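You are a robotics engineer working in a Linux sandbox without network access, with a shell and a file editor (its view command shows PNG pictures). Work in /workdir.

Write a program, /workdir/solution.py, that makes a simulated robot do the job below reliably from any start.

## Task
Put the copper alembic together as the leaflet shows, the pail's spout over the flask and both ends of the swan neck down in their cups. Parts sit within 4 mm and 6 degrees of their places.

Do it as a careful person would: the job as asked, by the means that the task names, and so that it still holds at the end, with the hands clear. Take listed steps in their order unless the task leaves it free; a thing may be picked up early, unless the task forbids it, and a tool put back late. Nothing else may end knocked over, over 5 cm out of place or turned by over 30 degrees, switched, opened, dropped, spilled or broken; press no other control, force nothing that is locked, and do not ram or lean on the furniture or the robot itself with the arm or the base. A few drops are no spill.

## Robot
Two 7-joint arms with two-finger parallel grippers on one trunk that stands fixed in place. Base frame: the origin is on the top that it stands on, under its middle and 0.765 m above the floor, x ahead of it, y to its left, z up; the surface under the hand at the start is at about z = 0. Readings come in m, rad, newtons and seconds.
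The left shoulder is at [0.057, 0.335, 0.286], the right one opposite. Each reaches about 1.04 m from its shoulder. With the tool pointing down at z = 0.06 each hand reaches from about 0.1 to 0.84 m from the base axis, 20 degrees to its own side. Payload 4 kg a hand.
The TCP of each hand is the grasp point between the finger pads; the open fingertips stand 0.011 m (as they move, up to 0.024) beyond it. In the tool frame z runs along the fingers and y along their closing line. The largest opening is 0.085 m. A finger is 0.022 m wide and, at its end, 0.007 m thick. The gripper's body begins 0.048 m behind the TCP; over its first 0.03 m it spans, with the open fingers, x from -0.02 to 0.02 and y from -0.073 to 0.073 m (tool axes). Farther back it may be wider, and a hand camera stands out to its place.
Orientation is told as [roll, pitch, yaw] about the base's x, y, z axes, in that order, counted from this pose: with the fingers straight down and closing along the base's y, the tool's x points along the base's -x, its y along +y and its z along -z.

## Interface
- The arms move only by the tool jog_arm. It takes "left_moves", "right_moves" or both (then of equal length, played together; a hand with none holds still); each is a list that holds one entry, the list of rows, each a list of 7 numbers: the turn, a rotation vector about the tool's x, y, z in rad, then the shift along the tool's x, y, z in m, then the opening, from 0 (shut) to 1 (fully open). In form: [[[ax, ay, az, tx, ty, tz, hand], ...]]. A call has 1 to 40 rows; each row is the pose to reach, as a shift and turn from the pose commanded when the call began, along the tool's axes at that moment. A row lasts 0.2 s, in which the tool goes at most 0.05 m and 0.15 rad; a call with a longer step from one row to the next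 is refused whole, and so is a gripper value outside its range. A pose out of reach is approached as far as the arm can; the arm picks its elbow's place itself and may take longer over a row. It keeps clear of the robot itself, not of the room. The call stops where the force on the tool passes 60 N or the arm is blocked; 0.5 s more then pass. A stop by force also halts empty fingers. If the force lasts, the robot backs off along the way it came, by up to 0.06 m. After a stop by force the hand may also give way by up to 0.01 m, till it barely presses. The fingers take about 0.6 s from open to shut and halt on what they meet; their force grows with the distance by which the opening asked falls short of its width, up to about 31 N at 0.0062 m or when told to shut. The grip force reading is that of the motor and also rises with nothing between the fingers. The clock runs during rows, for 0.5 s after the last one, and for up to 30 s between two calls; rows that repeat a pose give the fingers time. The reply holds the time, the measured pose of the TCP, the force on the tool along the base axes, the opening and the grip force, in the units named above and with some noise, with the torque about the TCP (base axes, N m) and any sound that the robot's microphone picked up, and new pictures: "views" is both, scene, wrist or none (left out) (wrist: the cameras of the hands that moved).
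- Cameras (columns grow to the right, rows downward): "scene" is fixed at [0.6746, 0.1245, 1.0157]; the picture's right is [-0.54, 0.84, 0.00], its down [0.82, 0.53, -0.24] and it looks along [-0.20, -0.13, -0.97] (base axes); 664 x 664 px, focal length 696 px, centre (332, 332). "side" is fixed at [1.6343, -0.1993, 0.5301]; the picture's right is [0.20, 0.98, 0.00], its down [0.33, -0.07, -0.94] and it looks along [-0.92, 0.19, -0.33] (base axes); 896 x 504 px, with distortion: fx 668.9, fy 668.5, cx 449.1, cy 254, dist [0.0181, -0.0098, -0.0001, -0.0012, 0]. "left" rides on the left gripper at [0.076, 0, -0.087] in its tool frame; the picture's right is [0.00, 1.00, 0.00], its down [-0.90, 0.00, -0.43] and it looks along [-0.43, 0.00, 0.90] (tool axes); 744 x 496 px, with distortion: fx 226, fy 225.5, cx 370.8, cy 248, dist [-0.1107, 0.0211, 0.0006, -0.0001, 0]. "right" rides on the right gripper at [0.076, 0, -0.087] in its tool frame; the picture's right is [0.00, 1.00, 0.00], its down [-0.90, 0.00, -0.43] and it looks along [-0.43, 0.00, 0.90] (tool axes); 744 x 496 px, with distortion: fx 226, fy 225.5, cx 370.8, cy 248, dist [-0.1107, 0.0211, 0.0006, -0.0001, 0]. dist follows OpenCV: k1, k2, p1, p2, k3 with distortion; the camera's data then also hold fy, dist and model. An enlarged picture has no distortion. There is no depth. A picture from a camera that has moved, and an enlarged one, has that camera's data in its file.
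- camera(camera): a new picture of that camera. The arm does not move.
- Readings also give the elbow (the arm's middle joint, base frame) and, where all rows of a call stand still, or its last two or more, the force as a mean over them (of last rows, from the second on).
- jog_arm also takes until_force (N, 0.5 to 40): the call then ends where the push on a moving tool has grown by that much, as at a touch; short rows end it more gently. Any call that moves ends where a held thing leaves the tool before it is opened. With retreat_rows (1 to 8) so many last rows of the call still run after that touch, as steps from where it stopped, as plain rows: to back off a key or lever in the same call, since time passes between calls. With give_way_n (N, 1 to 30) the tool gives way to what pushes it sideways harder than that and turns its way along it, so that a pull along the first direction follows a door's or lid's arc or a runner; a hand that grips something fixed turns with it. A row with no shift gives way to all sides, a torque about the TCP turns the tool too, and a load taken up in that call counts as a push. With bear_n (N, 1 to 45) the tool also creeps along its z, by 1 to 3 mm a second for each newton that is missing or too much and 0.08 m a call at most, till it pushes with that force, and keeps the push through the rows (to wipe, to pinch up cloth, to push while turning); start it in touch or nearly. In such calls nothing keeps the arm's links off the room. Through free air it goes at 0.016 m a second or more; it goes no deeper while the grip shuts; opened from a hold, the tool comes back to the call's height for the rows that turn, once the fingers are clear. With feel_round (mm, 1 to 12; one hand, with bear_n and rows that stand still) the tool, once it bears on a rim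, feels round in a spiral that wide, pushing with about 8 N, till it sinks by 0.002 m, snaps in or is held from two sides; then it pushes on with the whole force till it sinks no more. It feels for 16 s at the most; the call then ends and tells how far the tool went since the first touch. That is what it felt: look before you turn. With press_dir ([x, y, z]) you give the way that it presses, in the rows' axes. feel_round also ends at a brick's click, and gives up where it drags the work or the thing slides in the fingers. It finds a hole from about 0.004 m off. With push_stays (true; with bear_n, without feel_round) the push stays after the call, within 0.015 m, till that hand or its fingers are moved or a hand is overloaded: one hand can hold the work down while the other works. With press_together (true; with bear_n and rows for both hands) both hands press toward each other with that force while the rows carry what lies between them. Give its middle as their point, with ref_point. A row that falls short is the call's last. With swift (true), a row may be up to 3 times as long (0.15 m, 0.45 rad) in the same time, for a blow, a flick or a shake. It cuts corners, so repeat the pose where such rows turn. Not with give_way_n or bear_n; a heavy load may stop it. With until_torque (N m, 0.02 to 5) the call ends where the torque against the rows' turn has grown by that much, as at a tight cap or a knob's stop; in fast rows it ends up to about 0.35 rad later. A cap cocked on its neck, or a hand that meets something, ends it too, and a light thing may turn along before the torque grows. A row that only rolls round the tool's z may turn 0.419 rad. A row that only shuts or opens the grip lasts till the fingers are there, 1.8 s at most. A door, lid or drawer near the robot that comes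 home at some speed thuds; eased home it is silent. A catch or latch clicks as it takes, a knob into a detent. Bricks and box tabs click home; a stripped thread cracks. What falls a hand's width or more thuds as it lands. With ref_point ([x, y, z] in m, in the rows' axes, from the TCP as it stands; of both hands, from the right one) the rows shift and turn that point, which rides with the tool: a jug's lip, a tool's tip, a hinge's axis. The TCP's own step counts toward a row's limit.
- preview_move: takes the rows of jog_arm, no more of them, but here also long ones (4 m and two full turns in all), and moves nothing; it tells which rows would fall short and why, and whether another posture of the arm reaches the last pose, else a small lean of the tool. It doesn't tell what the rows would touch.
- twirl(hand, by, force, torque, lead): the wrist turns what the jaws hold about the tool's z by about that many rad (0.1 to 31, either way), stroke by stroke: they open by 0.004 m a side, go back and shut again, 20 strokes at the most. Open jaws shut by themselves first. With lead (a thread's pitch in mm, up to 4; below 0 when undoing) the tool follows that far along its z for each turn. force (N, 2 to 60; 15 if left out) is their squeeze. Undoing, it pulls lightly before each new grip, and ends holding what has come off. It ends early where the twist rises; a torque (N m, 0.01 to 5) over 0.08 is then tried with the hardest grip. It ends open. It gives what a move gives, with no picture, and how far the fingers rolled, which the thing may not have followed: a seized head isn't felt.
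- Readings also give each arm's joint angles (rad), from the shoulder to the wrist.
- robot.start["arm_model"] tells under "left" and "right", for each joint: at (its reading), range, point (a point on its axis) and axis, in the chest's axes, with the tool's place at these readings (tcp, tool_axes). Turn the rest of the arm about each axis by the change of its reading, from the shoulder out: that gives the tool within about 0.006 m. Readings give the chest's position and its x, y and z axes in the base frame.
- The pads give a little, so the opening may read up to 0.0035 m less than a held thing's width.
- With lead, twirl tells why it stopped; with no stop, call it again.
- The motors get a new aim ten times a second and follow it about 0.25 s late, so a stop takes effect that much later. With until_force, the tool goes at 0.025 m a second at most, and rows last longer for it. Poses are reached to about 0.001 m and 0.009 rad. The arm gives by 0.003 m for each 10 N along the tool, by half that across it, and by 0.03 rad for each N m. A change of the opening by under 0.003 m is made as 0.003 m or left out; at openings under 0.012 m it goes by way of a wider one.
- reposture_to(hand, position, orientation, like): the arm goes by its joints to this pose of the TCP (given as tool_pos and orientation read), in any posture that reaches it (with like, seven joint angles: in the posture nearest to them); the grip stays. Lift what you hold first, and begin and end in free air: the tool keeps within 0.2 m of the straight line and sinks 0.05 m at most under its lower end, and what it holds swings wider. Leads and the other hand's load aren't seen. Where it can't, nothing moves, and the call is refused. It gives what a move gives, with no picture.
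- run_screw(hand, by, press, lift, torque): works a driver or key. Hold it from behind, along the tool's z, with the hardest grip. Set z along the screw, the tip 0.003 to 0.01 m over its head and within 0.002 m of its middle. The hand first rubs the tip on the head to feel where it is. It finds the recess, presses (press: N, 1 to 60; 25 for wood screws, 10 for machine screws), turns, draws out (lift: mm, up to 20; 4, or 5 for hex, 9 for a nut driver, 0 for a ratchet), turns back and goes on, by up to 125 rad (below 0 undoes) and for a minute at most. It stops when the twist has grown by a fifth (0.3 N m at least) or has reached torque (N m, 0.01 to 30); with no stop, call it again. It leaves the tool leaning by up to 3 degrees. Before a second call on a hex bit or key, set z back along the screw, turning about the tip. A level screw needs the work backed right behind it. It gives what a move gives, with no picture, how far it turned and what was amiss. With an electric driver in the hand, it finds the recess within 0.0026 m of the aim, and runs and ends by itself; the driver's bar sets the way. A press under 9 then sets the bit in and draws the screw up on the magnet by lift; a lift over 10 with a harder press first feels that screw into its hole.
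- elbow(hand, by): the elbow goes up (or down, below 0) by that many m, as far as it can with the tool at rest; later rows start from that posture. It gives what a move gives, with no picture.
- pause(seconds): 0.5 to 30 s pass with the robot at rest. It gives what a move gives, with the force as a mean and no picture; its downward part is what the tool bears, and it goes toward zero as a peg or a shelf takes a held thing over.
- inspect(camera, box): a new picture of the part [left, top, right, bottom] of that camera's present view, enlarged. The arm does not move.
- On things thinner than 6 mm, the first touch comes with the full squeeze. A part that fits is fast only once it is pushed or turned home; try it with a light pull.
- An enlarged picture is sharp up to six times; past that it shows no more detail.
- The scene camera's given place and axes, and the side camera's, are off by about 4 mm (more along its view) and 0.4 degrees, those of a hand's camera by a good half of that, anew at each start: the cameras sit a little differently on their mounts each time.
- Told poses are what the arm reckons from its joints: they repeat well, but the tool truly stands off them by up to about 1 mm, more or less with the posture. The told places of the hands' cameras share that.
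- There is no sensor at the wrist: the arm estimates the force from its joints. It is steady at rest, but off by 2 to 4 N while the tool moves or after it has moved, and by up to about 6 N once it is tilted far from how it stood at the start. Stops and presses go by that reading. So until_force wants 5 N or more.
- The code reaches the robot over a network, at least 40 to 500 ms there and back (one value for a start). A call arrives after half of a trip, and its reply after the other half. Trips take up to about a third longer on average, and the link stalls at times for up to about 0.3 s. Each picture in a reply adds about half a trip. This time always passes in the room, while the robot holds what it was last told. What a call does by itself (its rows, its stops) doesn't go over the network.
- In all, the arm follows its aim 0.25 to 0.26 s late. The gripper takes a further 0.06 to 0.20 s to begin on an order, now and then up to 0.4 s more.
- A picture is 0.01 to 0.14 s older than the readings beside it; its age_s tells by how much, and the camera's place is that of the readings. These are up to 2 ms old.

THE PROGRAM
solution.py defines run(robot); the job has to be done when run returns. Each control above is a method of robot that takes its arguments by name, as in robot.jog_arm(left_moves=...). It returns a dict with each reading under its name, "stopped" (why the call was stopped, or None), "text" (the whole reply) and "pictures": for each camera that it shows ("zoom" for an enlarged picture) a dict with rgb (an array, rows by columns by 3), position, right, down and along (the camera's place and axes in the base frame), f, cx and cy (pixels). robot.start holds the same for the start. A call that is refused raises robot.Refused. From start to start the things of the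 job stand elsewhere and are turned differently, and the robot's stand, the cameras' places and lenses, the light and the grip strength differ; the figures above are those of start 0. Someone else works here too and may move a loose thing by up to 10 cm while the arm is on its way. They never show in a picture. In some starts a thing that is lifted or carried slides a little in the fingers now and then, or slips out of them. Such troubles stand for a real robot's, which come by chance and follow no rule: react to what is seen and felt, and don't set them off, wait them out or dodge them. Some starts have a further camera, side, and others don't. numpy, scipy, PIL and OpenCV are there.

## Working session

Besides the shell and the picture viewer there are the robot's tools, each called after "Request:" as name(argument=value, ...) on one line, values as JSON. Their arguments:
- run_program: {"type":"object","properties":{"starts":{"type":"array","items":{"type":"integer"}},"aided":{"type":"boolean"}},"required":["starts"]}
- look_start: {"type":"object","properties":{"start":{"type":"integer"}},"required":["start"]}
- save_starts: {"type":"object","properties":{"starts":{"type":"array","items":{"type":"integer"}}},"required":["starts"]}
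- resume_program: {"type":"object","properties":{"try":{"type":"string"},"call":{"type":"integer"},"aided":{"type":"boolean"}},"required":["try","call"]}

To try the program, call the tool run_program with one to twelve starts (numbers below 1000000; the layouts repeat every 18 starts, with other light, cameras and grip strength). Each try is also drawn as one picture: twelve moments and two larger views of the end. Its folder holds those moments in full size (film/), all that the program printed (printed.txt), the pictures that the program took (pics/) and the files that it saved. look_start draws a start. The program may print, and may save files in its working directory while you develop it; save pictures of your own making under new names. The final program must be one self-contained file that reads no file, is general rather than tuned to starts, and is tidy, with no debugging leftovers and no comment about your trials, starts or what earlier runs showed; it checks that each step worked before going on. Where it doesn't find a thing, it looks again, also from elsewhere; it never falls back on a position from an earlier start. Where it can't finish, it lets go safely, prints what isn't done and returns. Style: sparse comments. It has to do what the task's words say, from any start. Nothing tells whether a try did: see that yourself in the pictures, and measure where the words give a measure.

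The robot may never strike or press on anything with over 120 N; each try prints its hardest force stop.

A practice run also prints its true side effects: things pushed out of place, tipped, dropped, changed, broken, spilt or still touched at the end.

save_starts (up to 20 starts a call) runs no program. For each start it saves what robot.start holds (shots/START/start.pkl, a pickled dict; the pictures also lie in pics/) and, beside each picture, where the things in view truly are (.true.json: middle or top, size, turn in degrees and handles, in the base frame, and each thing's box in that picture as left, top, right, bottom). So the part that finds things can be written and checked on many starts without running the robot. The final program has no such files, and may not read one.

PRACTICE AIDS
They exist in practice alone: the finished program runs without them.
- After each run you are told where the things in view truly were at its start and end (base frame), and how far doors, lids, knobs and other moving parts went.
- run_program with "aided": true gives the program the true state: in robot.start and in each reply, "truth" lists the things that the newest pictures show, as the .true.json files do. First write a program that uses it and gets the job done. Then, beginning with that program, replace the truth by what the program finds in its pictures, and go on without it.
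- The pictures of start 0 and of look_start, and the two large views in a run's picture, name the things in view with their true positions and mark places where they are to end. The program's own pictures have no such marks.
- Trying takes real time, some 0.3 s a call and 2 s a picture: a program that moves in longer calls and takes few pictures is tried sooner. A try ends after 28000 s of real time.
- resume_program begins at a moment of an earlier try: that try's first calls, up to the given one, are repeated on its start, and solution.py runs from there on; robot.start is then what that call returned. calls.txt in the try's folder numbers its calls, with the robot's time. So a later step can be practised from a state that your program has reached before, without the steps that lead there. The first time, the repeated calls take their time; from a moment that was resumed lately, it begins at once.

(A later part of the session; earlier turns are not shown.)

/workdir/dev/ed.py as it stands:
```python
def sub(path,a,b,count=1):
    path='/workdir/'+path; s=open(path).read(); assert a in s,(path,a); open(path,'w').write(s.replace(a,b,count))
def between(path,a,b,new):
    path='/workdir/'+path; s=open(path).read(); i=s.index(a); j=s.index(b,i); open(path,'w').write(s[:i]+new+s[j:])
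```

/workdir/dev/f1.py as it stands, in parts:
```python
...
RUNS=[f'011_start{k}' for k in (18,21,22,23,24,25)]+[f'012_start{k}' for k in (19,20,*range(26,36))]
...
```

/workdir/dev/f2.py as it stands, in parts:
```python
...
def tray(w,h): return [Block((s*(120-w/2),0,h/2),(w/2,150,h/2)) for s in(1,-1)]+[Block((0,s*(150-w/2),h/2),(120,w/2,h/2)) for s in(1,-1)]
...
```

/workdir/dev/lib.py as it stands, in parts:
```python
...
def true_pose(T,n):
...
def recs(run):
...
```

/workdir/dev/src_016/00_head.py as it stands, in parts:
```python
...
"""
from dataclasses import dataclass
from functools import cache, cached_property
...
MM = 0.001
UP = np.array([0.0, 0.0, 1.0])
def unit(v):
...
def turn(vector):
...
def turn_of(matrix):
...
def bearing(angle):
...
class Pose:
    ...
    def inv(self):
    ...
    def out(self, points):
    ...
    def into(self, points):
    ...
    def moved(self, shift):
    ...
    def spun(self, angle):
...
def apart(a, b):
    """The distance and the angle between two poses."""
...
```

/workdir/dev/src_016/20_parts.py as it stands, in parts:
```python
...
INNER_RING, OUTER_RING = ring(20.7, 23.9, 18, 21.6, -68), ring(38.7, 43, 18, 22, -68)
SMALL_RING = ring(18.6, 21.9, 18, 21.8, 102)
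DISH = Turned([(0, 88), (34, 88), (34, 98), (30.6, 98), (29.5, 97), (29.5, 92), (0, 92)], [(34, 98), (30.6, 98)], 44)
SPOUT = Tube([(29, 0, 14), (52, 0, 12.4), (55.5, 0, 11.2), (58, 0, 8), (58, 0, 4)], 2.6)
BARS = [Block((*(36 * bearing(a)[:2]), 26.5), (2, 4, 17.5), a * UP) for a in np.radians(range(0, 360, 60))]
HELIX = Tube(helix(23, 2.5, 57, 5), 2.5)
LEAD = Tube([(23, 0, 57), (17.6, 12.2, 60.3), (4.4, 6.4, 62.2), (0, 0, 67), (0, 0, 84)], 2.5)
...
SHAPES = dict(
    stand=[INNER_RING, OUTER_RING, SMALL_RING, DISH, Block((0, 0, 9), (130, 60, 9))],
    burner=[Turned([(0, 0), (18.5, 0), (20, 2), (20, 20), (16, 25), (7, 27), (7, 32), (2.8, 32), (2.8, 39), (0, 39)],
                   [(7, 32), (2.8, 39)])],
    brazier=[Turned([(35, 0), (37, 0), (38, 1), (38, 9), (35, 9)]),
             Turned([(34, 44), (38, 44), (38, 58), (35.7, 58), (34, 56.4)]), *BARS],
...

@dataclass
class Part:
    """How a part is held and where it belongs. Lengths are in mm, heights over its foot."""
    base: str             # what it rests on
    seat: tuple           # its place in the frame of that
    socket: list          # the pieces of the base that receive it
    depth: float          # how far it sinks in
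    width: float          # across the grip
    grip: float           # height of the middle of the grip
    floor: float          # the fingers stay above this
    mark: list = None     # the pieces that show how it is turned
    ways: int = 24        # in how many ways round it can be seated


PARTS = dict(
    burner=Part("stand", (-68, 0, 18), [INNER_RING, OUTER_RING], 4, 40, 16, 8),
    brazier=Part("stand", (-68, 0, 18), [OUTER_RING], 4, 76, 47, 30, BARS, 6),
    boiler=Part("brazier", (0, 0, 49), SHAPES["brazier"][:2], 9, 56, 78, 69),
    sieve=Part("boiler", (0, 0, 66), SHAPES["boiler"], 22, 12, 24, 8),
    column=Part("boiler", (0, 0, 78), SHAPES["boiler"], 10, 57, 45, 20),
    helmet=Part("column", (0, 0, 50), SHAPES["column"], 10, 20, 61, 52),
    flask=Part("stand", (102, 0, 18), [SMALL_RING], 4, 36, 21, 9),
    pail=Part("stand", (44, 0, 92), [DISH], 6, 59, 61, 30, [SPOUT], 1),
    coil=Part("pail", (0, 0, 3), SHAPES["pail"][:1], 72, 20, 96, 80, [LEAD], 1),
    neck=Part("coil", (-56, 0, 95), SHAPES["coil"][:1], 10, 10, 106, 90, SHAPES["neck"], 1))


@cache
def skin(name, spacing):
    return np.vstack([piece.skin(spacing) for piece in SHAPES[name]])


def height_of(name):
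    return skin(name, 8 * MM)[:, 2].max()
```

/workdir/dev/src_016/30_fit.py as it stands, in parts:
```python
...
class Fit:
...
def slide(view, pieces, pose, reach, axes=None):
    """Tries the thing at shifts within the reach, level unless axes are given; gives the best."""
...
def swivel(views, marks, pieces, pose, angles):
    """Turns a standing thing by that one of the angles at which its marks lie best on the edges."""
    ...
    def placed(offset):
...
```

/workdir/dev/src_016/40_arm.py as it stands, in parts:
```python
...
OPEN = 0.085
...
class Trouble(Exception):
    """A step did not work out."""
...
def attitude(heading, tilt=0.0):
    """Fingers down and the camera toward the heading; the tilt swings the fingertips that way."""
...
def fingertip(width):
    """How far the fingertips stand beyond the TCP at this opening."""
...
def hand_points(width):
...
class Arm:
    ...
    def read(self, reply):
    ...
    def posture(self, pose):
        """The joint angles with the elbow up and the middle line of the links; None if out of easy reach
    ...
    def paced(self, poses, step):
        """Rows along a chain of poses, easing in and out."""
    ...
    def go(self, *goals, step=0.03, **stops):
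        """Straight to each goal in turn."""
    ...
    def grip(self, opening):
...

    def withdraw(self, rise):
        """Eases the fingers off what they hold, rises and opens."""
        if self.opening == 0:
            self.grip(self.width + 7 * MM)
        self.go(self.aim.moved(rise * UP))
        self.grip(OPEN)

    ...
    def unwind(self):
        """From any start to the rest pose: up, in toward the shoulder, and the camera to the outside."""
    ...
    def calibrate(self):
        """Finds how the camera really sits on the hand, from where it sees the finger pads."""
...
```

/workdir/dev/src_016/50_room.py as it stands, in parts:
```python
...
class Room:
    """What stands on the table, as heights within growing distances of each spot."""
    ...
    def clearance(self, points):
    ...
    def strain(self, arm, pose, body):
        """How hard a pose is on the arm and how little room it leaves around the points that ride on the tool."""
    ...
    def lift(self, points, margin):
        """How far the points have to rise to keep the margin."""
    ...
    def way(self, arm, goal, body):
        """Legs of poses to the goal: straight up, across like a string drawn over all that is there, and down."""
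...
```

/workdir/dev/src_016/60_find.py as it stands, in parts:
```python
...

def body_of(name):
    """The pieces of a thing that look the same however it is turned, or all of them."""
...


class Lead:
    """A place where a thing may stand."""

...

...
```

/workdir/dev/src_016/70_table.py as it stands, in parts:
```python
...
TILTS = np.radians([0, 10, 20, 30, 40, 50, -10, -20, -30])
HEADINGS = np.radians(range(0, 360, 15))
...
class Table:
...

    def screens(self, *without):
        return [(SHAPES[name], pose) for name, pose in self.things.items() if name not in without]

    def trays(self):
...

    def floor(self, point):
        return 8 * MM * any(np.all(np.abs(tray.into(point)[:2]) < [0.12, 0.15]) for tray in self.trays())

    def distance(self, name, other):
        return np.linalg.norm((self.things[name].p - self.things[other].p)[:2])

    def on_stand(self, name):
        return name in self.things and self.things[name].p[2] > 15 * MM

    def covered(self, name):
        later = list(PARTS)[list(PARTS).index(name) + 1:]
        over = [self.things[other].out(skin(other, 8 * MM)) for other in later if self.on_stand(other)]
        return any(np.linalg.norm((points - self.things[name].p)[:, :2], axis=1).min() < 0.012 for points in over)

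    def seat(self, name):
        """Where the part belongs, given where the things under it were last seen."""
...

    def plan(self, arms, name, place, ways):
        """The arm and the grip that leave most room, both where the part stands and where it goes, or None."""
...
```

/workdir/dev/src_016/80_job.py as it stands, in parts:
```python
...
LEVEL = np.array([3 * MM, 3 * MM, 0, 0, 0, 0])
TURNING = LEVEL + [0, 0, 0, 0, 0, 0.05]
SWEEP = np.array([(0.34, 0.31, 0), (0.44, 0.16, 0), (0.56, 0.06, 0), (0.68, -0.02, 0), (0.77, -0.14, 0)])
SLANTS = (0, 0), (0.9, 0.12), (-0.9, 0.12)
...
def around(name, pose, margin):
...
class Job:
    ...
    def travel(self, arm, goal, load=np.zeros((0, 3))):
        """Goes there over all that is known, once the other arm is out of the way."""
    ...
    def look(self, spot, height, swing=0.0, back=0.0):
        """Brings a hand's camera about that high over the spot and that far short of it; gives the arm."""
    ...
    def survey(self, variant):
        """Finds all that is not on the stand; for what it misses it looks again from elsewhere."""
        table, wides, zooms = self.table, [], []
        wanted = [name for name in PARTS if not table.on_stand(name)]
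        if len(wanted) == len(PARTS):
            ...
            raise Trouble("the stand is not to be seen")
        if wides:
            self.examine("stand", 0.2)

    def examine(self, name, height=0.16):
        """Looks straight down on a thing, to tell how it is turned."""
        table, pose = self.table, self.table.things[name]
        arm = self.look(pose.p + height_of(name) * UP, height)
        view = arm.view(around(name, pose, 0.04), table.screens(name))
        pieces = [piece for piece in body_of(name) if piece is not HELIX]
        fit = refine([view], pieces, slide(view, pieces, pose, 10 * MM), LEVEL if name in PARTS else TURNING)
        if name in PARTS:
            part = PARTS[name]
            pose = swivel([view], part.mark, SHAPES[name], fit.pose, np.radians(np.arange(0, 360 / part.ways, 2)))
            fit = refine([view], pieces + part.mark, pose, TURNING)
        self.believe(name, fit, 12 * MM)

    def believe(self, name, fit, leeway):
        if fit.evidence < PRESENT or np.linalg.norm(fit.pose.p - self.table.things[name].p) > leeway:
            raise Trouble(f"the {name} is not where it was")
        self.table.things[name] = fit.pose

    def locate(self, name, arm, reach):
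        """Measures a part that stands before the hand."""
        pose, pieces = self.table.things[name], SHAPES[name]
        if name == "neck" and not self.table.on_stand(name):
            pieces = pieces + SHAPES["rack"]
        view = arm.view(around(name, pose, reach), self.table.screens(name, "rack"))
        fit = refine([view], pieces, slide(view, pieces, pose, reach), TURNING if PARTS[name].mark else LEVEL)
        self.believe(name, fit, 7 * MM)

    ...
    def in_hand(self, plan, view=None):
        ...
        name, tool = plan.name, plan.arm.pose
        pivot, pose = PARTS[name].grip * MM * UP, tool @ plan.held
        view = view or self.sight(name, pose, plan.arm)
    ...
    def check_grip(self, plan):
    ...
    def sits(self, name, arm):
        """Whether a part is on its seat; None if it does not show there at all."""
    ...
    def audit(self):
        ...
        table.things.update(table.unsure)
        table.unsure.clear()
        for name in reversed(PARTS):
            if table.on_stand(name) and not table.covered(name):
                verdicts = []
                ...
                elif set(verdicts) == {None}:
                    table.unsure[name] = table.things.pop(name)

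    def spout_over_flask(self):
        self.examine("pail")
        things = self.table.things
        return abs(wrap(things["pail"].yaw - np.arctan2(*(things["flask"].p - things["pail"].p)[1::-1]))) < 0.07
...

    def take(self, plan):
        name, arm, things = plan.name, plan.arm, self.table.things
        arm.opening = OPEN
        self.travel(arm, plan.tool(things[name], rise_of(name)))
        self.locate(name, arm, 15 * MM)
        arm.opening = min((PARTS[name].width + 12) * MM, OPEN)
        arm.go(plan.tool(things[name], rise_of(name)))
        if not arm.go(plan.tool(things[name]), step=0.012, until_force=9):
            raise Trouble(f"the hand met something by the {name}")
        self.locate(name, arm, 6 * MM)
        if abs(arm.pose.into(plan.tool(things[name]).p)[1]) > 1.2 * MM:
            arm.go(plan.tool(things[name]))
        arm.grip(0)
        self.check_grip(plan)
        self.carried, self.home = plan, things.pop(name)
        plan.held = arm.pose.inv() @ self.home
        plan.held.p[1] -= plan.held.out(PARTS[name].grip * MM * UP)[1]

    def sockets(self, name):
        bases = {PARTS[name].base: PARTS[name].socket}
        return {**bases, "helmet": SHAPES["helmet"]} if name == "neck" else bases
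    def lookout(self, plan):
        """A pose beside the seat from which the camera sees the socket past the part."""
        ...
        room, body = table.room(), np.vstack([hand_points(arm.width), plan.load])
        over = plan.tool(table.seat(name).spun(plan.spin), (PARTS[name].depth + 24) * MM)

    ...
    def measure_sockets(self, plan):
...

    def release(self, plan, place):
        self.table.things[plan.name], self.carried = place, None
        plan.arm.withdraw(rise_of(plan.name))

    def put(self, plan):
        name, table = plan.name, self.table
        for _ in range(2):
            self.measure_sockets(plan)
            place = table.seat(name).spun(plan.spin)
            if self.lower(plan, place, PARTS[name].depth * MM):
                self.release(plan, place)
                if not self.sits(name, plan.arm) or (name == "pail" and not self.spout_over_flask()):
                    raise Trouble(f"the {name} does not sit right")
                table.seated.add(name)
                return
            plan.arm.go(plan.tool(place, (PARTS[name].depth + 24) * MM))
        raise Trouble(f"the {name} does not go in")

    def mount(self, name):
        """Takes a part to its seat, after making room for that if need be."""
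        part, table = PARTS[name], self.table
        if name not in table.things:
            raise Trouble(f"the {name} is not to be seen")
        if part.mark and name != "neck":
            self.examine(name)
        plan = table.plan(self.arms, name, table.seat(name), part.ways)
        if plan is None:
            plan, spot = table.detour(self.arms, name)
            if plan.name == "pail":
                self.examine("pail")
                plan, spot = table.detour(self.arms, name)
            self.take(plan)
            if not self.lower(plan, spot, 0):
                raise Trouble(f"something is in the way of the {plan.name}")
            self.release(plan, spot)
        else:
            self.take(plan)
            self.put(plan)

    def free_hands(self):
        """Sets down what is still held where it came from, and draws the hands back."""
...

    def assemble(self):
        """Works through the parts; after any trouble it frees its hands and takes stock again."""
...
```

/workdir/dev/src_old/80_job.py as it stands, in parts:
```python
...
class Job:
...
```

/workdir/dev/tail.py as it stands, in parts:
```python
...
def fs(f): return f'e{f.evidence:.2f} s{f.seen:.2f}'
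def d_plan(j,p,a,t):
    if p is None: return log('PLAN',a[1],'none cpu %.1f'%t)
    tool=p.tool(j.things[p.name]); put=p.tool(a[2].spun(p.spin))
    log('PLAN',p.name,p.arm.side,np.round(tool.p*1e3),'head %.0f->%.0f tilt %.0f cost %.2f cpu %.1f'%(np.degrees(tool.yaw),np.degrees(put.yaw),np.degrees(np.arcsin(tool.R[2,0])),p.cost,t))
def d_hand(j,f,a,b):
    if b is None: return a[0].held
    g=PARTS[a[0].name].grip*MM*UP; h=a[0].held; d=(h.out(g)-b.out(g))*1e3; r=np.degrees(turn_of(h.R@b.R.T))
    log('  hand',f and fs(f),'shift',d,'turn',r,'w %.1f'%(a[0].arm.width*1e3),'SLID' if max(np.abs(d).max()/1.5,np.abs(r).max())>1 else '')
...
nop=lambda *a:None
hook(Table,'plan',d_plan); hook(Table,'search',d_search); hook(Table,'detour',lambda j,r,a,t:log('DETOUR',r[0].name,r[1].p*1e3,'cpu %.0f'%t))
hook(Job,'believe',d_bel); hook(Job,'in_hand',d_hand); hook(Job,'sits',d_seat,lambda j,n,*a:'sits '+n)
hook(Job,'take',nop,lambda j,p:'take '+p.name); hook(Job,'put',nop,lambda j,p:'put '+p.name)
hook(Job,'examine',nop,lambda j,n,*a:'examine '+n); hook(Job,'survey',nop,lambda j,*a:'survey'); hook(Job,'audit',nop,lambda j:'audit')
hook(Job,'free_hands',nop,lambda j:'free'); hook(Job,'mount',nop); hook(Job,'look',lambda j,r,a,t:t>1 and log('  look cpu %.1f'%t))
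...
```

```bash
cd /workdir && python - <<'E'
import sys; sys.path.insert(0,'dev')
from ed import *
# ---- parts
sub('src/00_head.py','from dataclasses import dataclass','from dataclasses import dataclass, replace')
between('src/20_parts.py','    mark: list = None','@cache','''    lies: tuple           # by how many degrees it leans when it has fallen over
    mark: list = None     # the pieces that show how it is turned
    ways: int = 24        # in how many ways round it can be seated
    aside: float = 0.0    # how far the grip is off its middle


PARTS = dict(
    burner=Part("stand", (-68, 0, 18), [INNER_RING, OUTER_RING], 4, 40, 16, 8, (90, 130)),
    brazier=Part("stand", (-68, 0, 18), [OUTER_RING], 4, 76, 47, 30, (90,), BARS, 6),
    boiler=Part("brazier", (0, 0, 49), SHAPES["brazier"][:2], 9, 56, 78, 69, (95, 115)),
    sieve=Part("boiler", (0, 0, 66), SHAPES["boiler"], 22, 12, 24, 8, (125,)),
    column=Part("boiler", (0, 0, 78), SHAPES["boiler"], 10, 57, 45, 20, (90,)),
    helmet=Part("column", (0, 0, 50), SHAPES["column"], 10, 20, 61, 52, (84, 120)),
    flask=Part("stand", (102, 0, 18), [SMALL_RING], 4, 36, 21, 9, (90,)),
    pail=Part("stand", (44, 0, 92), [DISH], 6, 59, 61, 30, (90,), [SPOUT], 1),
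    coil=Part("pail", (0, 0, 3), SHAPES["pail"][:1], 72, 20, 96, 80, (90, 107), [LEAD], 1),
    neck=Part("coil", (-56, 0, 95), SHAPES["coil"][:1], 10, 10, 106, 90, (90, -90), SHAPES["neck"], 1))
NECK_BY_LEG = replace(PARTS["neck"], grip=48, floor=30, aside=56)
FALLEN = 0.45


''')
s=open('/workdir/src/20_parts.py').read().rstrip('\n')+'''


def middle_of(name):
    return height_of(name) / 2 * UP


def body_of(name):
    """The pieces of a thing that look the same however it is turned, or all of them."""
    return [piece for piece in SHAPES[name] if piece not in (SPOUT, LEAD, *BARS)]


def stances(name, R, angles):
    """Poses in which a thing rests on a level top over the origin: with that attitude, turned by each angle."""
    lowest = min((piece.skin(2 * MM) @ R[2]).min() for piece in body_of(name))
    first = Pose([*-(R @ middle_of(name))[:2], -lowest], R)
    return [Pose().spun(angle) @ first for angle in angles]


'''
open('/workdir/src/20_parts.py','w').write(s)
between('src/60_find.py','def body_of','class Lead','')

# ---- table
between('src/70_table.py','@dataclass\nclass Plan','    def screens','''@dataclass
class Plan:
    name: str
    arm: Arm
    held: Pose     # the part in the tool's frame
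    away: Pose     # where the tool is clear of the part, in that frame
    stance: Pose   # how the part is turned at its new place
    spot: Pose = None   # that place, unless it is the seat

    @property
    def load(self):
        return self.held.out(skin(self.name, 6 * MM))

    @property
    def pinch(self):
        """The point of the part between the pads."""
        return self.held.into((fingertip(PARTS[self.name].width * MM) - 7 * MM) * UP)

    def tool(self, pose, above=0.0):
        """Where the TCP is with the part at that pose, or so high over it."""
        return (pose @ self.held.inv()).moved(above * UP)


def grasp(part, heading, tilt):
    """The pose of the TCP, in the part's frame, at which the pads take it at its grip."""
    tips = max(part.grip - 7, part.floor + 7 * abs(np.sin(tilt)) + 4 * (1 - np.cos(tilt)))
    R = attitude(heading, tilt)
    return Pose(np.array([part.aside, 0, tips + 6 * np.cos(tilt)]) * MM - R[:, 2] * (fingertip(part.width * MM) - 6 * MM), R)


def grasps(name, pose):
    """Poses of the TCP for taking a part as it stands or lies, each with the shift that leads away from it."""
    part = PARTS[name]
    if pose.lean < FALLEN:
        rise = max(height_of(name) - (part.grip - 40) * MM, 0.06) * pose.R[:, 2]
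        return [(pose @ grasp(part, heading, tilt), rise)
                for heading in ((0, np.pi) if name == "neck" else HEADINGS - pose.yaw) for tilt in TILTS]
    upper, bottom = np.arctan2(*pose.R[2, 1::-1]), pose.out(skin(name, 3 * MM))[:, 2].min()
    tools = [pose @ grasp(NECK_BY_LEG if name == "neck" else part, upper + side * np.pi / 2 + np.pi / 2, side * tilt)
             for side in (1, -1) for tilt in np.radians(range(35, 95, 5))]
    tips = [(x, 0, fingertip(part.width * MM)) for x in (0.011, -0.011)]
    return [(tool.moved(max(bottom + 1.5 * MM - tool.out(tips)[:, 2].min(), 0) * UP), -0.065 * tool.R[:, 2]) for tool in tools]


def leaning(R, lean):
    """The attitude after a turn about a level axis that leaves this lean."""
    return turn(unit(np.cross(UP, R[:, 2])) * (lean - Pose(R=R).lean)) @ R


class Table:
    """The poses of the things by name, and how far the parts have got."""

    def __init__(self, things=(), flowers=None):
        self.things, self.flowers = dict(things), flowers
        self.placed, self.seated = set(), set()   # let go on their seats; seen to sit right
        self.unsure = {}                          # placed, but seen neither there nor elsewhere since

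    def room(self, *without):
        return Room({name: pose for name, pose in (self.unsure | self.things).items() if name not in without}, self.flowers)

''')
between('src/70_table.py','    def floor(','    def distance','''    def floor(self, point):
        if np.all(np.abs(self.things["stand"].into(point)[:2]) < [0.13, 0.06]):
            return 18 * MM
        return 8 * MM * any(np.all(np.abs(tray.into(point)[:2]) < [0.12, 0.15]) for tray in self.trays())

''')
between('src/70_table.py','    def on_stand(','    def covered','')
sub('src/70_table.py','if self.on_stand(other)]','if other in self.placed]')
s=open('/workdir/src/70_table.py').read()
s=s[:s.index('    def plan(')]+'''    def plan(self, arms, name, stances, spot=None):
        """The arm, grip and stance that leave most room, both where the part is and where it goes, or None."""
        part, pose, room = PARTS[name], self.things[name], self.room(name)
        taking, leaving = (hand_points(min(part.width * MM + play, OPEN)) for play in (12 * MM, 7 * MM))
        place, depth = (spot, 0) if spot else (self.seat(name), part.depth * MM)

        def cost(arm, tool, body, away, rise):
            if tool.R[2, 2] > -0.2 or not (arm.posture(tool @ away) and arm.posture(tool.moved(rise * UP))):
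                return np.inf
            tilt = np.arcsin(tool.R[2, 0])
            return room.strain(arm, tool, body) + 0.5 * tilt ** 2 - 0.15 * min(tilt, 0)

        picks = [(cost(arm, tool, taking, Pose(away @ tool.R), 0.07) - 0.5 * arm.sign * pose.p[1], arm, tool, away)
                 for tool, away in grasps(name, pose) for arm in arms]
        best, least = None, np.inf
        for first, arm, tool, away in sorted(picks, key=lambda pick: pick[0]):
            for stance in stances if first < least else ():
                plan = Plan(name, arm, tool.inv() @ pose, Pose(away @ tool.R), stance, spot)
                there = plan.tool(place @ stance)
                total = first + 0.05 * apart(tool, there)[1]
                if total < least:
                    total += cost(arm, there, leaving, plan.away, depth + 0.06)
                if total < least:
                    best, least = plan, total
        return best

    def free_spots(self, name):
        """Level places in and between the trays where the part can stand, the roomiest first."""
        room, points = self.room(name), skin(name, 8 * MM)
        corners = np.vstack([tray.out([(x, y, 0) for x in (-0.08, 0.08) for y in (-0.11, 0.11)]) for tray in self.trays()])
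        hull = cv2.convexHull(np.float32(corners[:, :2]))
        others = np.array([pose.p for other, pose in self.things.items() if other in PARTS and other != name])
        spots = []
        for x in np.arange(corners[:, 0].min(), corners[:, 0].max(), 0.02):
            for y in np.arange(corners[:, 1].min(), corners[:, 1].max(), 0.02):
                spot = np.array([x, y, min(self.floor([x, y, 0]), 8 * MM)])
                if cv2.pointPolygonTest(hull, (x, y), False) > 0 and room.lift(points + spot, 0.02) < 0.021:
                    spots.append(spot)
        spots.sort(key=lambda spot: -np.linalg.norm((others - spot)[:, :2], axis=1).min())
        kept = []
        for spot in spots:
            if all(np.linalg.norm(spot - other.p) > 0.05 for other in kept):
                kept.append(Pose(spot))
        return kept[:8]

    def shifts(self, arms, name):
        """Plans that stand the part on a free spot. A fallen one may be let go leaning a little, to rock upright."""
        pose = self.things[name]
        for lean in (0, np.arcsin(18 * MM / height_of(name)))[:1 + (pose.lean > FALLEN)]:
            for spot in self.free_spots(name):
                yield self.plan(arms, name, stances(name, leaning(pose.R, lean), HEADINGS), spot)

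    def turns(self, arms, name):
        """Plans that lay a fallen part down elsewhere, turned another way."""
        room, points = self.room(name), skin(name, 8 * MM)
        for spot in self.free_spots(name):
            for stance in stances(name, self.things[name].R, HEADINGS[::3]):
                if room.lift((spot @ stance).out(points), 0.01) < 0.012:
                    yield self.plan(arms, name, [stance], spot)

    def advance(self, arms, name):
        """The plan that seats a part, or first stands it up; None if there is no room for that."""
        if name != "neck" and self.things[name].lean > FALLEN:
            return next(filter(None, self.shifts(arms, name)), None)
        return self.plan(arms, name, [Pose().spun(angle) for angle in np.linspace(0, 2 * np.pi, PARTS[name].ways, False)])

    def detour(self, arms, name):
        """A move of a neighbour, or of the part itself, after which the part can advance."""
        loose = [other for other in PARTS if other in self.things and other not in (*self.placed, name, "neck")]
        options = [self.shifts(arms, other) for other in sorted(loose, key=lambda other: self.distance(name, other))[:3]]
        if self.things[name].lean > FALLEN:
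            options.insert(0, self.turns(arms, name))
        elif name != "neck":
            options.append(self.shifts(arms, name))
        for plans in options:
            for plan in filter(None, plans):
                if Table({**self.things, plan.name: plan.spot @ plan.stance}, self.flowers).advance(arms, name):
                    return plan
        raise Trouble(f"there is no room to handle the {name}")
'''
open('/workdir/src/70_table.py','w').write(s)
E
cat > dev/t4.py <<'E'
from lib import *
import time
def load(k):
    class Rb: start=pickle.load(open(f'/workdir/shots/{k}/start.pkl','rb'))
    return Job(Rb)
from f1 import RUNS
def layout(i):
    run=RUNS[i]; T=pickle.load(open(f'/workdir/runs/{run}/recs.pkl','rb'))[-1]['truth']; k=int(run[-2:])%18; j=load(0); tb=j.table
    tb.things.update({n:Pose(*p) for n,p in pickle.load(open(f'/workdir/dev/furn{k}.pkl','rb')).items()})
    tb.things.update({n:true_pose(T,n) for n in PARTS}); tb.things['rack']=tb.things['neck']; tb.flowers=np.array(T['flower bunch']['centre'][:2])
    return k,j,tb
def tilt(p): return np.degrees(np.arcsin(p.R[2,0]))
if __name__=='__main__':
  for i in range(int(sys.argv[1]),int(sys.argv[2])):
    k,j,tb=layout(i); t=time.time(); out=[]
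    for n in PARTS:
        p=tb.advance(j.arms,n)
        if p is None:
            try:
                q=tb.detour(j.arms,n); out.append(f'DETOUR {q.name} {np.round(q.spot.p*1e3)}'); tb.things[q.name]=q.spot@q.stance; p=tb.advance(j.arms,n)
            except Trouble as e: out.append(n+' NONE')
        if p: out.append(f"{n[:3]} {p.arm.side[0]}{tilt(p.tool(tb.things[n])):.0f}")
        tb.things[n]=tb.seat(n); tb.seated.add(n); tb.placed.add(n)
    print(k,'|'.join(out),'%.0f'%(time.time()-t),flush=True)
E
cd dev; export OMP_NUM_THREADS=1 OPENBLAS_NUM_THREADS=1; python t4.py 0 9 & python t4.py 9 18; wait
```

```text
0 bur r20|bra l0|boi r10|sie l0|col r-10|hel r0|fla l10|pai l0|coi l0|nec l0 3
9 bur r0|bra r10|boi r10|sie r0|col l10|hel r0|fla l10|pai l0|coi l0|nec l0 3
10 bur l0|bra r20|boi r20|sie r30|col r10|hel r0|fla l10|pai l0|coi l0|nec l0 2
3 bur r20|bra l10|boi r10|sie r0|col r-10|hel r0|fla l10|pai l0|coi l0|nec l0 4
4 DETOUR boiler [579.  98.   0.]|bur r30|bra r20|boi l10|sie l0|col r-10|hel r0|fla l0|pai l0|coi l0|nec l10 3
5 bur l0|bra r20|boi r20|sie l10|col r20|hel r0|fla l0|pai l0|coi l0|nec l0 2
6 bur l0|bra r20|boi r10|sie r20|col r0|hel r0|fla l10|pai l0|coi l0|nec l0 2
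7 bur r0|bra l20|boi r20|sie l0|col r10|hel r0|fla l-10|pai l0|coi l0|nec l0 3
1 bur r20|bra r20|boi r10|sie r0|col r-10|hel r0|fla l10|pai l0|coi l0|nec l10 3
11 bur l0|bra l40|boi r20|sie l0|col r20|hel r0|DETOUR flask [644. 231.   0.]|fla l10|pai l0|coi l0|nec l0 16
2 bur r10|bra l10|boi r10|sie r0|col r-10|hel r0|fla l0|pai l0|coi l-10|nec l0 3
12 bur l30|bra l0|boi r20|sie l10|col r20|hel r0|fla l10|pai l0|coi l0|nec l0 2
8 bur r0|bra l30|boi r20|sie r-10|col r20|hel r0|fla l10|pai l0|coi l0|nec l10 2
13 bur l40|bra l20|boi r20|sie l0|col r20|hel r0|fla l10|pai l0|coi l0|nec l0 3
14 bur r20|bra r0|boi r10|sie l0|col r-10|hel r0|fla l10|pai l0|coi l0|nec l10 3
15 bur r0|bra l10|boi r10|sie r0|col r-10|hel r0|fla l10|pai l0|coi l0|nec l0 3
16 bur l10|bra r30|boi r20|sie r0|col r-10|hel r0|fla l0|pai l0|coi l0|nec l0 4
17 bur r20|bra r10|boi r10|sie l0|col r-10|hel r0|fla l10|pai l0|coi l0|nec l0 3
```

```bash
cd /workdir && python - <<'E'
import sys; sys.path.insert(0,'dev')
from ed import *
sub('src/70_table.py','''    tools = [pose @ grasp(NECK_BY_LEG if name == "neck" else part, upper + side * np.pi / 2 + np.pi / 2, side * tilt)
             for side in (1, -1) for tilt''','''    tools = [pose @ grasp(NECK_BY_LEG if name == "neck" else part, heading, side * tilt)
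             for heading, side in ((upper + np.pi, 1), (upper, -1)) for tilt''')
E
cat > dev/t6.py <<'E'
from t4 import *
import collections
def lying(n,lean,yaw):
    R=turn(np.radians(lean)*np.array([1,0,0]) if n=='neck' else np.radians(lean)*np.array([0,1,0]))
    return stances(n,R,[yaw])[0]
def ways(j,tb,p):
    arm=p.arm; pose=tb.things[p.name]; arm.aim=arm.rest
    try:
        tb.room().way(arm,p.tool(pose)@p.away,hand_points(OPEN)); arm.aim=p.tool(pose)
        place=(p.spot or tb.seat(p.name))@p.stance
        tb.room(p.name).way(arm,p.tool(place,0.024+(0 if p.spot else 0.01)),np.vstack([hand_points(PARTS[p.name].width*MM),p.load]))
        arm.aim=p.tool(place)@p.away; tb.room(p.name).way(arm,arm.rest,hand_points(OPEN))
        return ''
    except NoWay: return '!way'
if __name__=='__main__':
  C=collections.defaultdict(collections.Counter)
  for i in range(int(sys.argv[1]),int(sys.argv[2])):
    k,j,tb=layout(i); t=time.time(); out=[]; rng=np.random.default_rng(i)
    for n in PARTS:
        home=tb.things[n]; room=tb.room(n)
        for _ in range(200):
            p=home.p+rng.uniform(0,1)*(tb.seat(n).p-home.p)+rng.normal(0,0.035,3); p[2]=tb.floor(p)
            lean=rng.choice(PARTS[n].lies); pose=lying(n,lean,rng.uniform(0,6.28)).moved(p)
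            if room.lift(pose.out(skin(n,4*MM)),0.002)<0.004 and p[2]<0.01: break
        tb.things[n]=pose; s=''
        for step in range(3):
            q=tb.advance(j.arms,n)
            if q: s+=f'{q.arm.side[0]}{tilt(q.tool(tb.things[n])):.0f}>{tilt(q.tool((q.spot or tb.seat(n))@q.stance)):.0f}'+('~' if q.stance.lean>0.01 else '')+ways(j,tb,q); kind='direct' if step==0 else 'detour'; break
            try: q=tb.detour(j.arms,n); s+=f'D({q.name[:3]}{ways(j,tb,q)})'; tb.things[q.name]=q.spot@q.stance
            except Trouble: s+='NONE'; kind='none'; break
        C[n][kind+('!' if '!' in s else '')]+=1
        out.append(f'{n[:3]}{lean} {s}')
        tb.things[n]=tb.seat(n); tb.seated.add(n); tb.placed.add(n)
    print(k,'|'.join(out),'%.0f'%(time.time()-t),flush=True)
  print({n:dict(c) for n,c in C.items()})
E
cd dev; export OMP_NUM_THREADS=1 OPENBLAS_NUM_THREADS=1; timeout 560 python t6.py 0 9 & timeout 560 python t6.py 9 18; wait
```

```text
0 bur130 NONE|bra90 r-25>65|boi115 r-40>75!way|sie125 l50>-37~|col90 r15>-58~|hel120 NONE|fla90 l-40>50|pai90 l-20>70|coi90 l-45>45|nec90 NONE 81
9 bur90 l-40>50|bra90 l40>-50|boi95 r-5>78~!way|sie125 NONE|col90 l30>-60|hel120 NONE|fla90 NONE|pai90 l-40>50|coi90 NONE|nec90 NONE 126
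3 bur90 r-50>40|bra90 r-15>75|boi95 r25>-70!way|sie125 NONE|col90 D(hel)r-20>70|hel84 l-9>75|fla90 NONE|pai90 NONE|coi90 l-45>45|nec-90 NONE 99
10 bur130 NONE|bra90 NONE|boi115 r45>-70|sie125 NONE|col90 l50>-40|hel84 r-1>-70~!way|fla90 l0>71~!way|pai90 l-35>55|coi107 NONE|nec90 NONE 120
4 bur130 NONE|bra90 r-25>65!way|boi115 NONE|sie125 l45>-42~|col90 NONE|hel84 NONE|fla90 NONE|pai90 NONE|coi107 l-32>75|nec-90 l-45>45 215
11 bur90 l0>63~|bra90 l40>-50|boi115 NONE|sie125 NONE|col90 NONE|hel120 NONE|fla90 l-40>50|pai90 D(coi)l-50>40|coi107 NONE|nec90 NONE 187
5 bur90 r-30>60|bra90 r35>-55|boi95 l45>-50|sie125 r-40>47~|col90 NONE|hel120 NONE|fla90 D(coi!way)l-15>56~|pai90 l-35>55|coi90 l-40>50!way|nec90 NONE 98
```

```bash
cd /workdir && cat > dev/t7.py <<'E'
from t6 import *
for i in (0,9,4,11):
    k,j,tb=layout(i); rng=np.random.default_rng(i)
    for n in PARTS:
        home=tb.things[n]; room=tb.room(n)
        for _ in range(200):
            p=home.p+rng.uniform(0,1)*(tb.seat(n).p-home.p)+rng.normal(0,0.035,3); p[2]=tb.floor(p)
            lean=rng.choice(PARTS[n].lies); pose=lying(n,lean,rng.uniform(0,6.28)).moved(p)
            if room.lift(pose.out(skin(n,4*MM)),0.002)<0.004 and p[2]<0.01: break
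        body=hand_points(min(PARTS[n].width*MM+12*MM,OPEN)); s=''; empty=Room({},None)
        for tool,away in grasps(n,pose):
            pts=tool.out(body); w=4*MM+0.1*np.linalg.norm(body,axis=1)
            c='f' if (pts[:,2]-p[2]).min()<1*MM else 'o' if (room.clearance(pts)/w).min()<0.2 else 'p' if not any(a.posture(tool) for a in j.arms) else 'l' if min(room.strain(a,tool,body) for a in j.arms)==np.inf else '+'
            s+=c
        d=(pose.R[:,2] if n!='neck' else pose.R[:,2]); 
        print(k,n[:5],lean,np.round(p*1e3),'dir %.0f'%np.degrees(np.arctan2(d[1],d[0])),s[:12],s[12:],'gap %.0f'%(1e3*max([m for m in (0.002,0.006,0.014,0.028,0.05) if room.lift(pose.out(skin(n,4*MM))*[1,1,0]+[0,0,0.0135],m)<=m]+[0])))
        tb.things[n]=tb.seat(n); tb.seated.add(n); tb.placed.add(n)
E
cd dev; python t7.py
```

```text
0 burne 130 [ 667. -117.    8.] dir -66 fffffffffooo ffffffoooooo gap 14
0 brazi 90 [571.  18.   0.] dir 138 oop+++++++++ oop+++++++++ gap 6
0 boile 115 [ 736. -158.    8.] dir 175 fffffoo+++++ ffoooo++++++ gap 28
0 sieve 125 [613.  -6.   0.] dir 82 ffffffff++++ fffff+++++++ gap 28
0 colum 90 [ 687. -199.    8.] dir -158 oooooolppppp ooooooll++++ gap 14
0 helme 120 [ 612. -128.    8.] dir -161 fffffffooooo ffffoooooooo gap 14
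0 flask 90 [391. 156.   8.] dir -33 f+++++++++++ l++++++++++p gap 6
0 pail 90 [466. 185.   0.] dir -166 oooooo++++++ oooopp++++++ gap 28
0 coil 90 [348. 220.   8.] dir 22 ++++++++++++ ppppppppp+++ gap 50
0 neck 90 [405. 102.   0.] dir 75 fooooooooooo oooooooooooo gap 14
9 burne 90 [588.  93.   0.] dir 114 fo++++++++++ pp++++++++++ gap 50
9 brazi 90 [729. -64.   8.] dir -166 o++++++++ppp ++++++++++++ gap 14
9 boile 95 [ 727. -187.    8.] dir -143 pppllllllll+ pppllllllll+ gap 28
9 sieve 125 [608. -59.   0.] dir -120 ffffffffoooo fffffooooooo gap 28
9 colum 90 [590.  60.   0.] dir -111 ooooooooo+++ ooooo+++++++ gap 50
9 helme 120 [ 612. -166.    8.] dir -96 ffffffflllll ffffllllllll gap 28
9 flask 90 [303. 297.   8.] dir -174 f++ppppppppp +++ppppppppp gap 50
9 pail 90 [456. 246.   8.] dir -80 ll++++++++++ ll++++++++++ gap 50
9 coil 90 [340. 191.   8.] dir -170 oooooooooooo oooooooooooo gap 14
9 neck 90 [341. 106.   8.] dir -119 fooooooooooo oooooooooooo gap 0
6 burne 130 [578. -23.   0.] dir -15 fffffffffooo ffffffoooooo gap 14
6 brazi 90 [ 774. -105.    8.] dir 85 pppppppppppp pppppppppppp gap 14
6 boile 115 [ 765. -256.    8.] dir -132 ffffflllllll ffplllllllll gap 50
6 sieve 125 [ 746. -161.    8.] dir 26 ffffffffoppp fffffppppppp gap 28
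6 colum 90 [646. -22.   0.] dir -11 opppppppp+++ ppppppppp+++ gap 50
6 helme 120 [ 631. -195.    8.] dir -60 fffffffolllo ffffppollllo gap 14
6 flask 90 [476. 163.   8.] dir -111 foo+++++++++ ooo+++++++++ gap 28
6 pail 90 [348. 189.   8.] dir -130 oooooooo++++ ooooooo+++++ gap 28
6 coil 107 [423. 110.   8.] dir 134 ffffoppppppp fppppppppppp gap 6
6 neck -90 [392. 132.   8.] dir 159 fppppppppppp pppppppppp++ gap 2
11 burne 90 [727. 166.   0.] dir -26 fopppppppp++ pppppppppppp gap 50
11 brazi 90 [842.  40.   8.] dir 133 +++++++ppppp +++++++ppppp gap 14
11 boile 115 [816. -79.   8.] dir 70 fffffppppppp ffpppppppppp gap 28
11 sieve 125 [652.  61.   0.] dir -70 ffffffffoool fffffoooolll gap 50
11 colum 90 [ 697. -117.    8.] dir -98 llllllllllll llllllllllll gap 6
11 helme 120 [632. -50.   8.] dir -77 fffffffolooo ffffoooolooo gap 14
11 flask 90 [322. 331.   8.] dir 56 foo++ooooooo oooppooooooo gap 14
11 pail 90 [434. 262.   8.] dir 111 oooooooooooo oooooooooooo gap 0
11 coil 107 [383. 262.   8.] dir -160 ffffoooooooo fooooooooooo gap 6
11 neck 90 [326. 188.   0.] dir -128 fooooooooooo oooooooooooo gap 6
```

```bash
cd /workdir && python - <<'E'
import sys; sys.path.insert(0,'dev')
from ed import *
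J='src/80_job.py'
sub('src/40_arm.py','''    def withdraw(self, rise):
        """Eases the fingers off what they hold, rises and opens."""''','''    def withdraw(self, shift):
        """Eases the fingers off what they hold, draws back and opens."""''')
sub('src/40_arm.py','self.go(self.aim.moved(rise * UP))','self.go(self.aim.moved(shift))')
sub(J,'if not table.on_stand(name)]','if name not in table.placed]')
sub(J,'''        if name == "neck" and not self.table.on_stand(name):''','''        if name == "neck" and name not in self.table.placed and pose.lean < FALLEN:''')
sub(J,'''        fit = refine([view], pieces, slide(view, pieces, pose, reach), TURNING if PARTS[name].mark else LEVEL)
''','''        freedom = TURNING if PARTS[name].mark or pose.lean > FALLEN else LEVEL
        fit = refine([view], pieces, slide(view, pieces, pose, reach), freedom, pivot=middle_of(name))
''')
sub(J,'pivot, pose = PARTS[name].grip * MM * UP, tool @ plan.held','pivot, pose = plan.pinch, tool @ plan.held')
sub(J,'''        table.unsure.clear()
''','''        table.placed.update(table.unsure)
        table.unsure.clear()
''')
sub(J,'if table.on_stand(name) and not table.covered(name):','if name in table.placed and not table.covered(name):')
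sub(J,'''                    table.unsure[name] = table.things.pop(name)
''','''                    table.placed.remove(name)
                    table.unsure[name] = table.things.pop(name)
''')
between(J,'    def take(','    def sockets','''    def take(self, plan):
        name, arm, things = plan.name, plan.arm, self.table.things
        arm.opening = OPEN
        self.travel(arm, plan.tool(things[name]) @ plan.away)
        self.locate(name, arm, 15 * MM)
        arm.opening = min((PARTS[name].width + 12) * MM, OPEN)
        arm.go(plan.tool(things[name]) @ plan.away)
        if not arm.go(plan.tool(things[name]), step=0.012, until_force=9):
            raise Trouble(f"the hand met something by the {name}")
        self.locate(name, arm, 6 * MM)
        if abs(arm.pose.into(plan.tool(things[name]).p)[1]) > 1.2 * MM:
            arm.go(plan.tool(things[name]))
        arm.grip(0)
        self.check_grip(plan)
        self.carried, self.home, pinch = plan, things.pop(name), plan.pinch
        self.table.placed.discard(name)
        plan.held = arm.pose.inv() @ self.home
        plan.held.p[1] -= plan.held.out(pinch)[1]

''')
sub(J,'over = plan.tool(table.seat(name).spun(plan.spin), (PARTS','over = plan.tool(table.seat(name) @ plan.stance, (PARTS')
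between(J,'    def release(','    def assemble','''    def release(self, plan, place):
        self.table.things[plan.name], self.carried = place, None
        plan.arm.withdraw(plan.arm.aim.R @ plan.away.p)

    def put(self, plan):
        name, table = plan.name, self.table
        for _ in range(2):
            self.measure_sockets(plan)
            place = table.seat(name) @ plan.stance
            if self.lower(plan, place, PARTS[name].depth * MM):
                table.placed.add(name)
                self.release(plan, place)
                if not self.sits(name, plan.arm) or (name == "pail" and not self.spout_over_flask()):
                    raise Trouble(f"the {name} does not sit right")
                table.seated.add(name)
                return
            plan.arm.go(plan.tool(place, (PARTS[name].depth + 24) * MM))
        raise Trouble(f"the {name} does not go in")

    def set_down(self, plan):
        place = plan.spot @ plan.stance
        if not self.lower(plan, place, 0):
            raise Trouble(f"something is in the way of the {plan.name}")
        self.release(plan, place)
        if place.lean < FALLEN:
            self.table.things[plan.name] = Pose([*place.p[:2], plan.spot.p[2]], leaning(place.R, 0))

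    def mount(self, name):
        """Takes a part to its seat, after standing it up or making room for it if need be."""
        table = self.table
        if name not in table.things:
            raise Trouble(f"the {name} is not to be seen")
        for _ in range(4):
            self.examine(name)
            plan = table.advance(self.arms, name) or table.detour(self.arms, name)
            if plan.name != name and self.examine(plan.name):
                plan = table.detour(self.arms, name)
            self.take(plan)
            if not plan.spot:
                return self.put(plan)
            self.set_down(plan)
        raise Trouble(f"the {name} cannot be brought to its seat")

    def free_hands(self):
        """Sets down what is still held where it came from, and draws the hands back."""
        plan, table = self.carried, self.table
        if plan:
            plan.arm.grip(0)
        if plan and plan.arm.width > 4 * MM:
            hanging = np.vstack([plan.load, plan.load - 0.02 * plan.arm.pose.R[2]])
            self.travel(plan.arm, plan.tool(self.home, 0.05), hanging)
            plan.arm.go(plan.tool(self.home, -1.5 * MM), step=0.005, until_force=8)
            self.release(plan, self.home)
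        elif plan:
            self.carried = None
            if not plan.spot:
                seat = table.seat(plan.name) @ plan.stance
                if np.linalg.norm((plan.tool(seat).p - plan.arm.pose.p)[:2]) < 0.02:
                    table.unsure[plan.name] = seat
        for arm in self.arms:
            if arm.opening < OPEN:
                arm.withdraw(0.06 * UP)

''')
between(J,'        if wides:\n','    def believe','''        if wides:
            self.look_down("stand", 0.2)

    def look_down(self, name, height=0.16):
        """Looks straight down on a thing, to tell how it is turned."""
        table, pose = self.table, self.table.things[name]
        arm = self.look(pose.p + height_of(name) * UP, height)
        view = arm.view(around(name, pose, 0.04), table.screens(name))
        pieces = [piece for piece in body_of(name) if piece is not HELIX]
        fit = refine([view], pieces, slide(view, pieces, pose, 10 * MM), LEVEL if name in PARTS else TURNING)
        if name in PARTS:
            part = PARTS[name]
            pose = swivel([view], part.mark, SHAPES[name], fit.pose, np.radians(np.arange(0, 360 / part.ways, 2)))
            fit = refine([view], pieces + part.mark, pose, TURNING)
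        self.believe(name, fit, 12 * MM)

    def examine(self, name):
        """Takes the closer look that a part needs before its grip is chosen; tells whether it took one."""
        if PARTS[name].mark and name != "neck":
            self.look_down(name)
            return True

''')
sub(J,'''        self.examine("pail")
        things''','''        self.look_down("pail")
        things''')
T='dev/tail.py'
between(T,'def d_plan','def d_hand','''def d_plan(j,p,a,t):
    if JOB[0].table is not j: return
    if p is None: return log('PLAN',a[1],'none cpu %.1f'%t)
    tool=p.tool(j.things[p.name]); put=p.tool((p.spot or j.seat(p.name))@p.stance); tl=lambda x:np.degrees(np.arcsin(x.R[2,0]))
    log('PLAN' if not p.spot else 'SHIFT',p.name,p.arm.side,np.round(tool.p*1e3),'head %.0f->%.0f tilt %.0f->%.0f cost cpu %.1f'%(np.degrees(tool.yaw),np.degrees(put.yaw),tl(tool),tl(put),t),*([np.round(p.spot.p*1e3),'lean %.0f'%np.degrees(p.stance.lean)] if p.spot else []))
''')
sub(T,"hook(Table,'plan',d_plan)","hook(Table,'advance',d_plan)")
sub(T,"lambda j,r,a,t:log('DETOUR',r[0].name,r[1].p*1e3,'cpu %.0f'%t)","lambda j,r,a,t:(log('DETOUR'),d_plan(j,r,a,t))")
sub(T,"g=PARTS[a[0].name].grip*MM*UP;","g=a[0].pinch;")
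sub(T,"hook(Job,'examine',nop,","hook(Job,'look_down',nop,")
E
cat > dev/drop.py <<'E'

# ---- experiment: drop parts on the way, see how they land
def state_of(n):
    t=TRUTH[NAMES[n]]; return f"{t['centre']} yaw {t['yaw']} tilt {t['tilt']} z {t['foot_top_z']}"
def assemble(self):
    rng=np.random.default_rng(int(self.robot.start['right_tool_pos'][0]*1e6)); table=self.table
    for arm in self.arms: arm.unwind(); arm.calibrate()
    self.survey(0); RECS.clear()
    for name in PARTS:
        for rep in range(4):
          try:
            if TRUTH[NAMES[name]]['tilt']>3: break
            t=true_pose(name)
            if name!='neck' or rep: table.things[name]=t
            keep=dict(table.things)
            for m in list(PARTS)[:list(PARTS).index(name)]: table.things[m]=table.seat(m)
            plan=table.advance(self.arms,name)
            if plan is None: table.things=keep; log('no plan',name); break
            seat=table.seat(name); virtual=dict(table.things); table.things=keep
            self.take(plan); virtual.pop(name); real=table.things; table.things=virtual
            goal=self.lookout(plan); table.things=real
            arm=plan.arm; legs=table.room().way(arm,goal,np.vstack([hand_points(arm.width),plan.load]))
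            rows=[row for leg in legs if max(apart(leg[0],leg[-1]))>0.3*MM for row in arm.paced(leg,0.022)]
            k=min(int(rng.integers(8,24)),len(rows)-3); first=rows[:k+3]
            data=[[float(x) for x in (*turn_of(s.R),*s.p,0 if i<k else min(1,(arm.width+0.012)/OPEN))] for i,s in enumerate(arm.aim.inv()@p for p in first)]
            arm.read(self.robot.jog_arm(**{arm.side+'_moves':[data]},views='none')); arm.aim=arm.pose; arm.opening=OPEN; self.carried=None
            at=(rows[k]@plan.held).p; arm.go(arm.aim.moved(0.08*UP)); self.robot.pause(seconds=2)
            self.robot.camera(camera='scene'); self.robot.camera(camera=arm.side); 
            log('DROP',name,'row',k,'of',len(rows),'foot at',np.round(at*1e3),'->',state_of(name))
            for m in PARTS:
                if m not in table.things or TRUTH[NAMES[m]]['tilt']<3: 
                    if m!='neck' or name=='neck': table.things[m]=true_pose(m)
          except (Trouble,self.robot.Refused) as e:
            log('trouble',e); self.free_hands(); table.things.setdefault(name,true_pose(name)); break
    TAG[0]='after'
    for sweep in range(2):
        for spot in SWEEP[::(-1)**sweep]:
            arm=self.look(spot,0.42,*SLANTS[sweep]); arm.view(spot+0.23*np.array([bearing(a) for a in HEADINGS]))
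    for n in PARTS: log('FINAL',n,state_of(n))
Job.assemble=assemble
E
sed -i 's/self.survey(0); RECS.clear()/self.survey(0)/' dev/drop.py; ./build.sh tail drop; cd dev; python t4.py 0 2
```

```text
0 bur r20|bra l0|boi r10|sie l0|col r-10|hel r0|fla l10|pai l0|coi l0|nec l0 4
3 bur r20|bra l10|boi r10|sie r0|col r-10|hel r0|fla l10|pai l0|coi l0|nec l0 5
```

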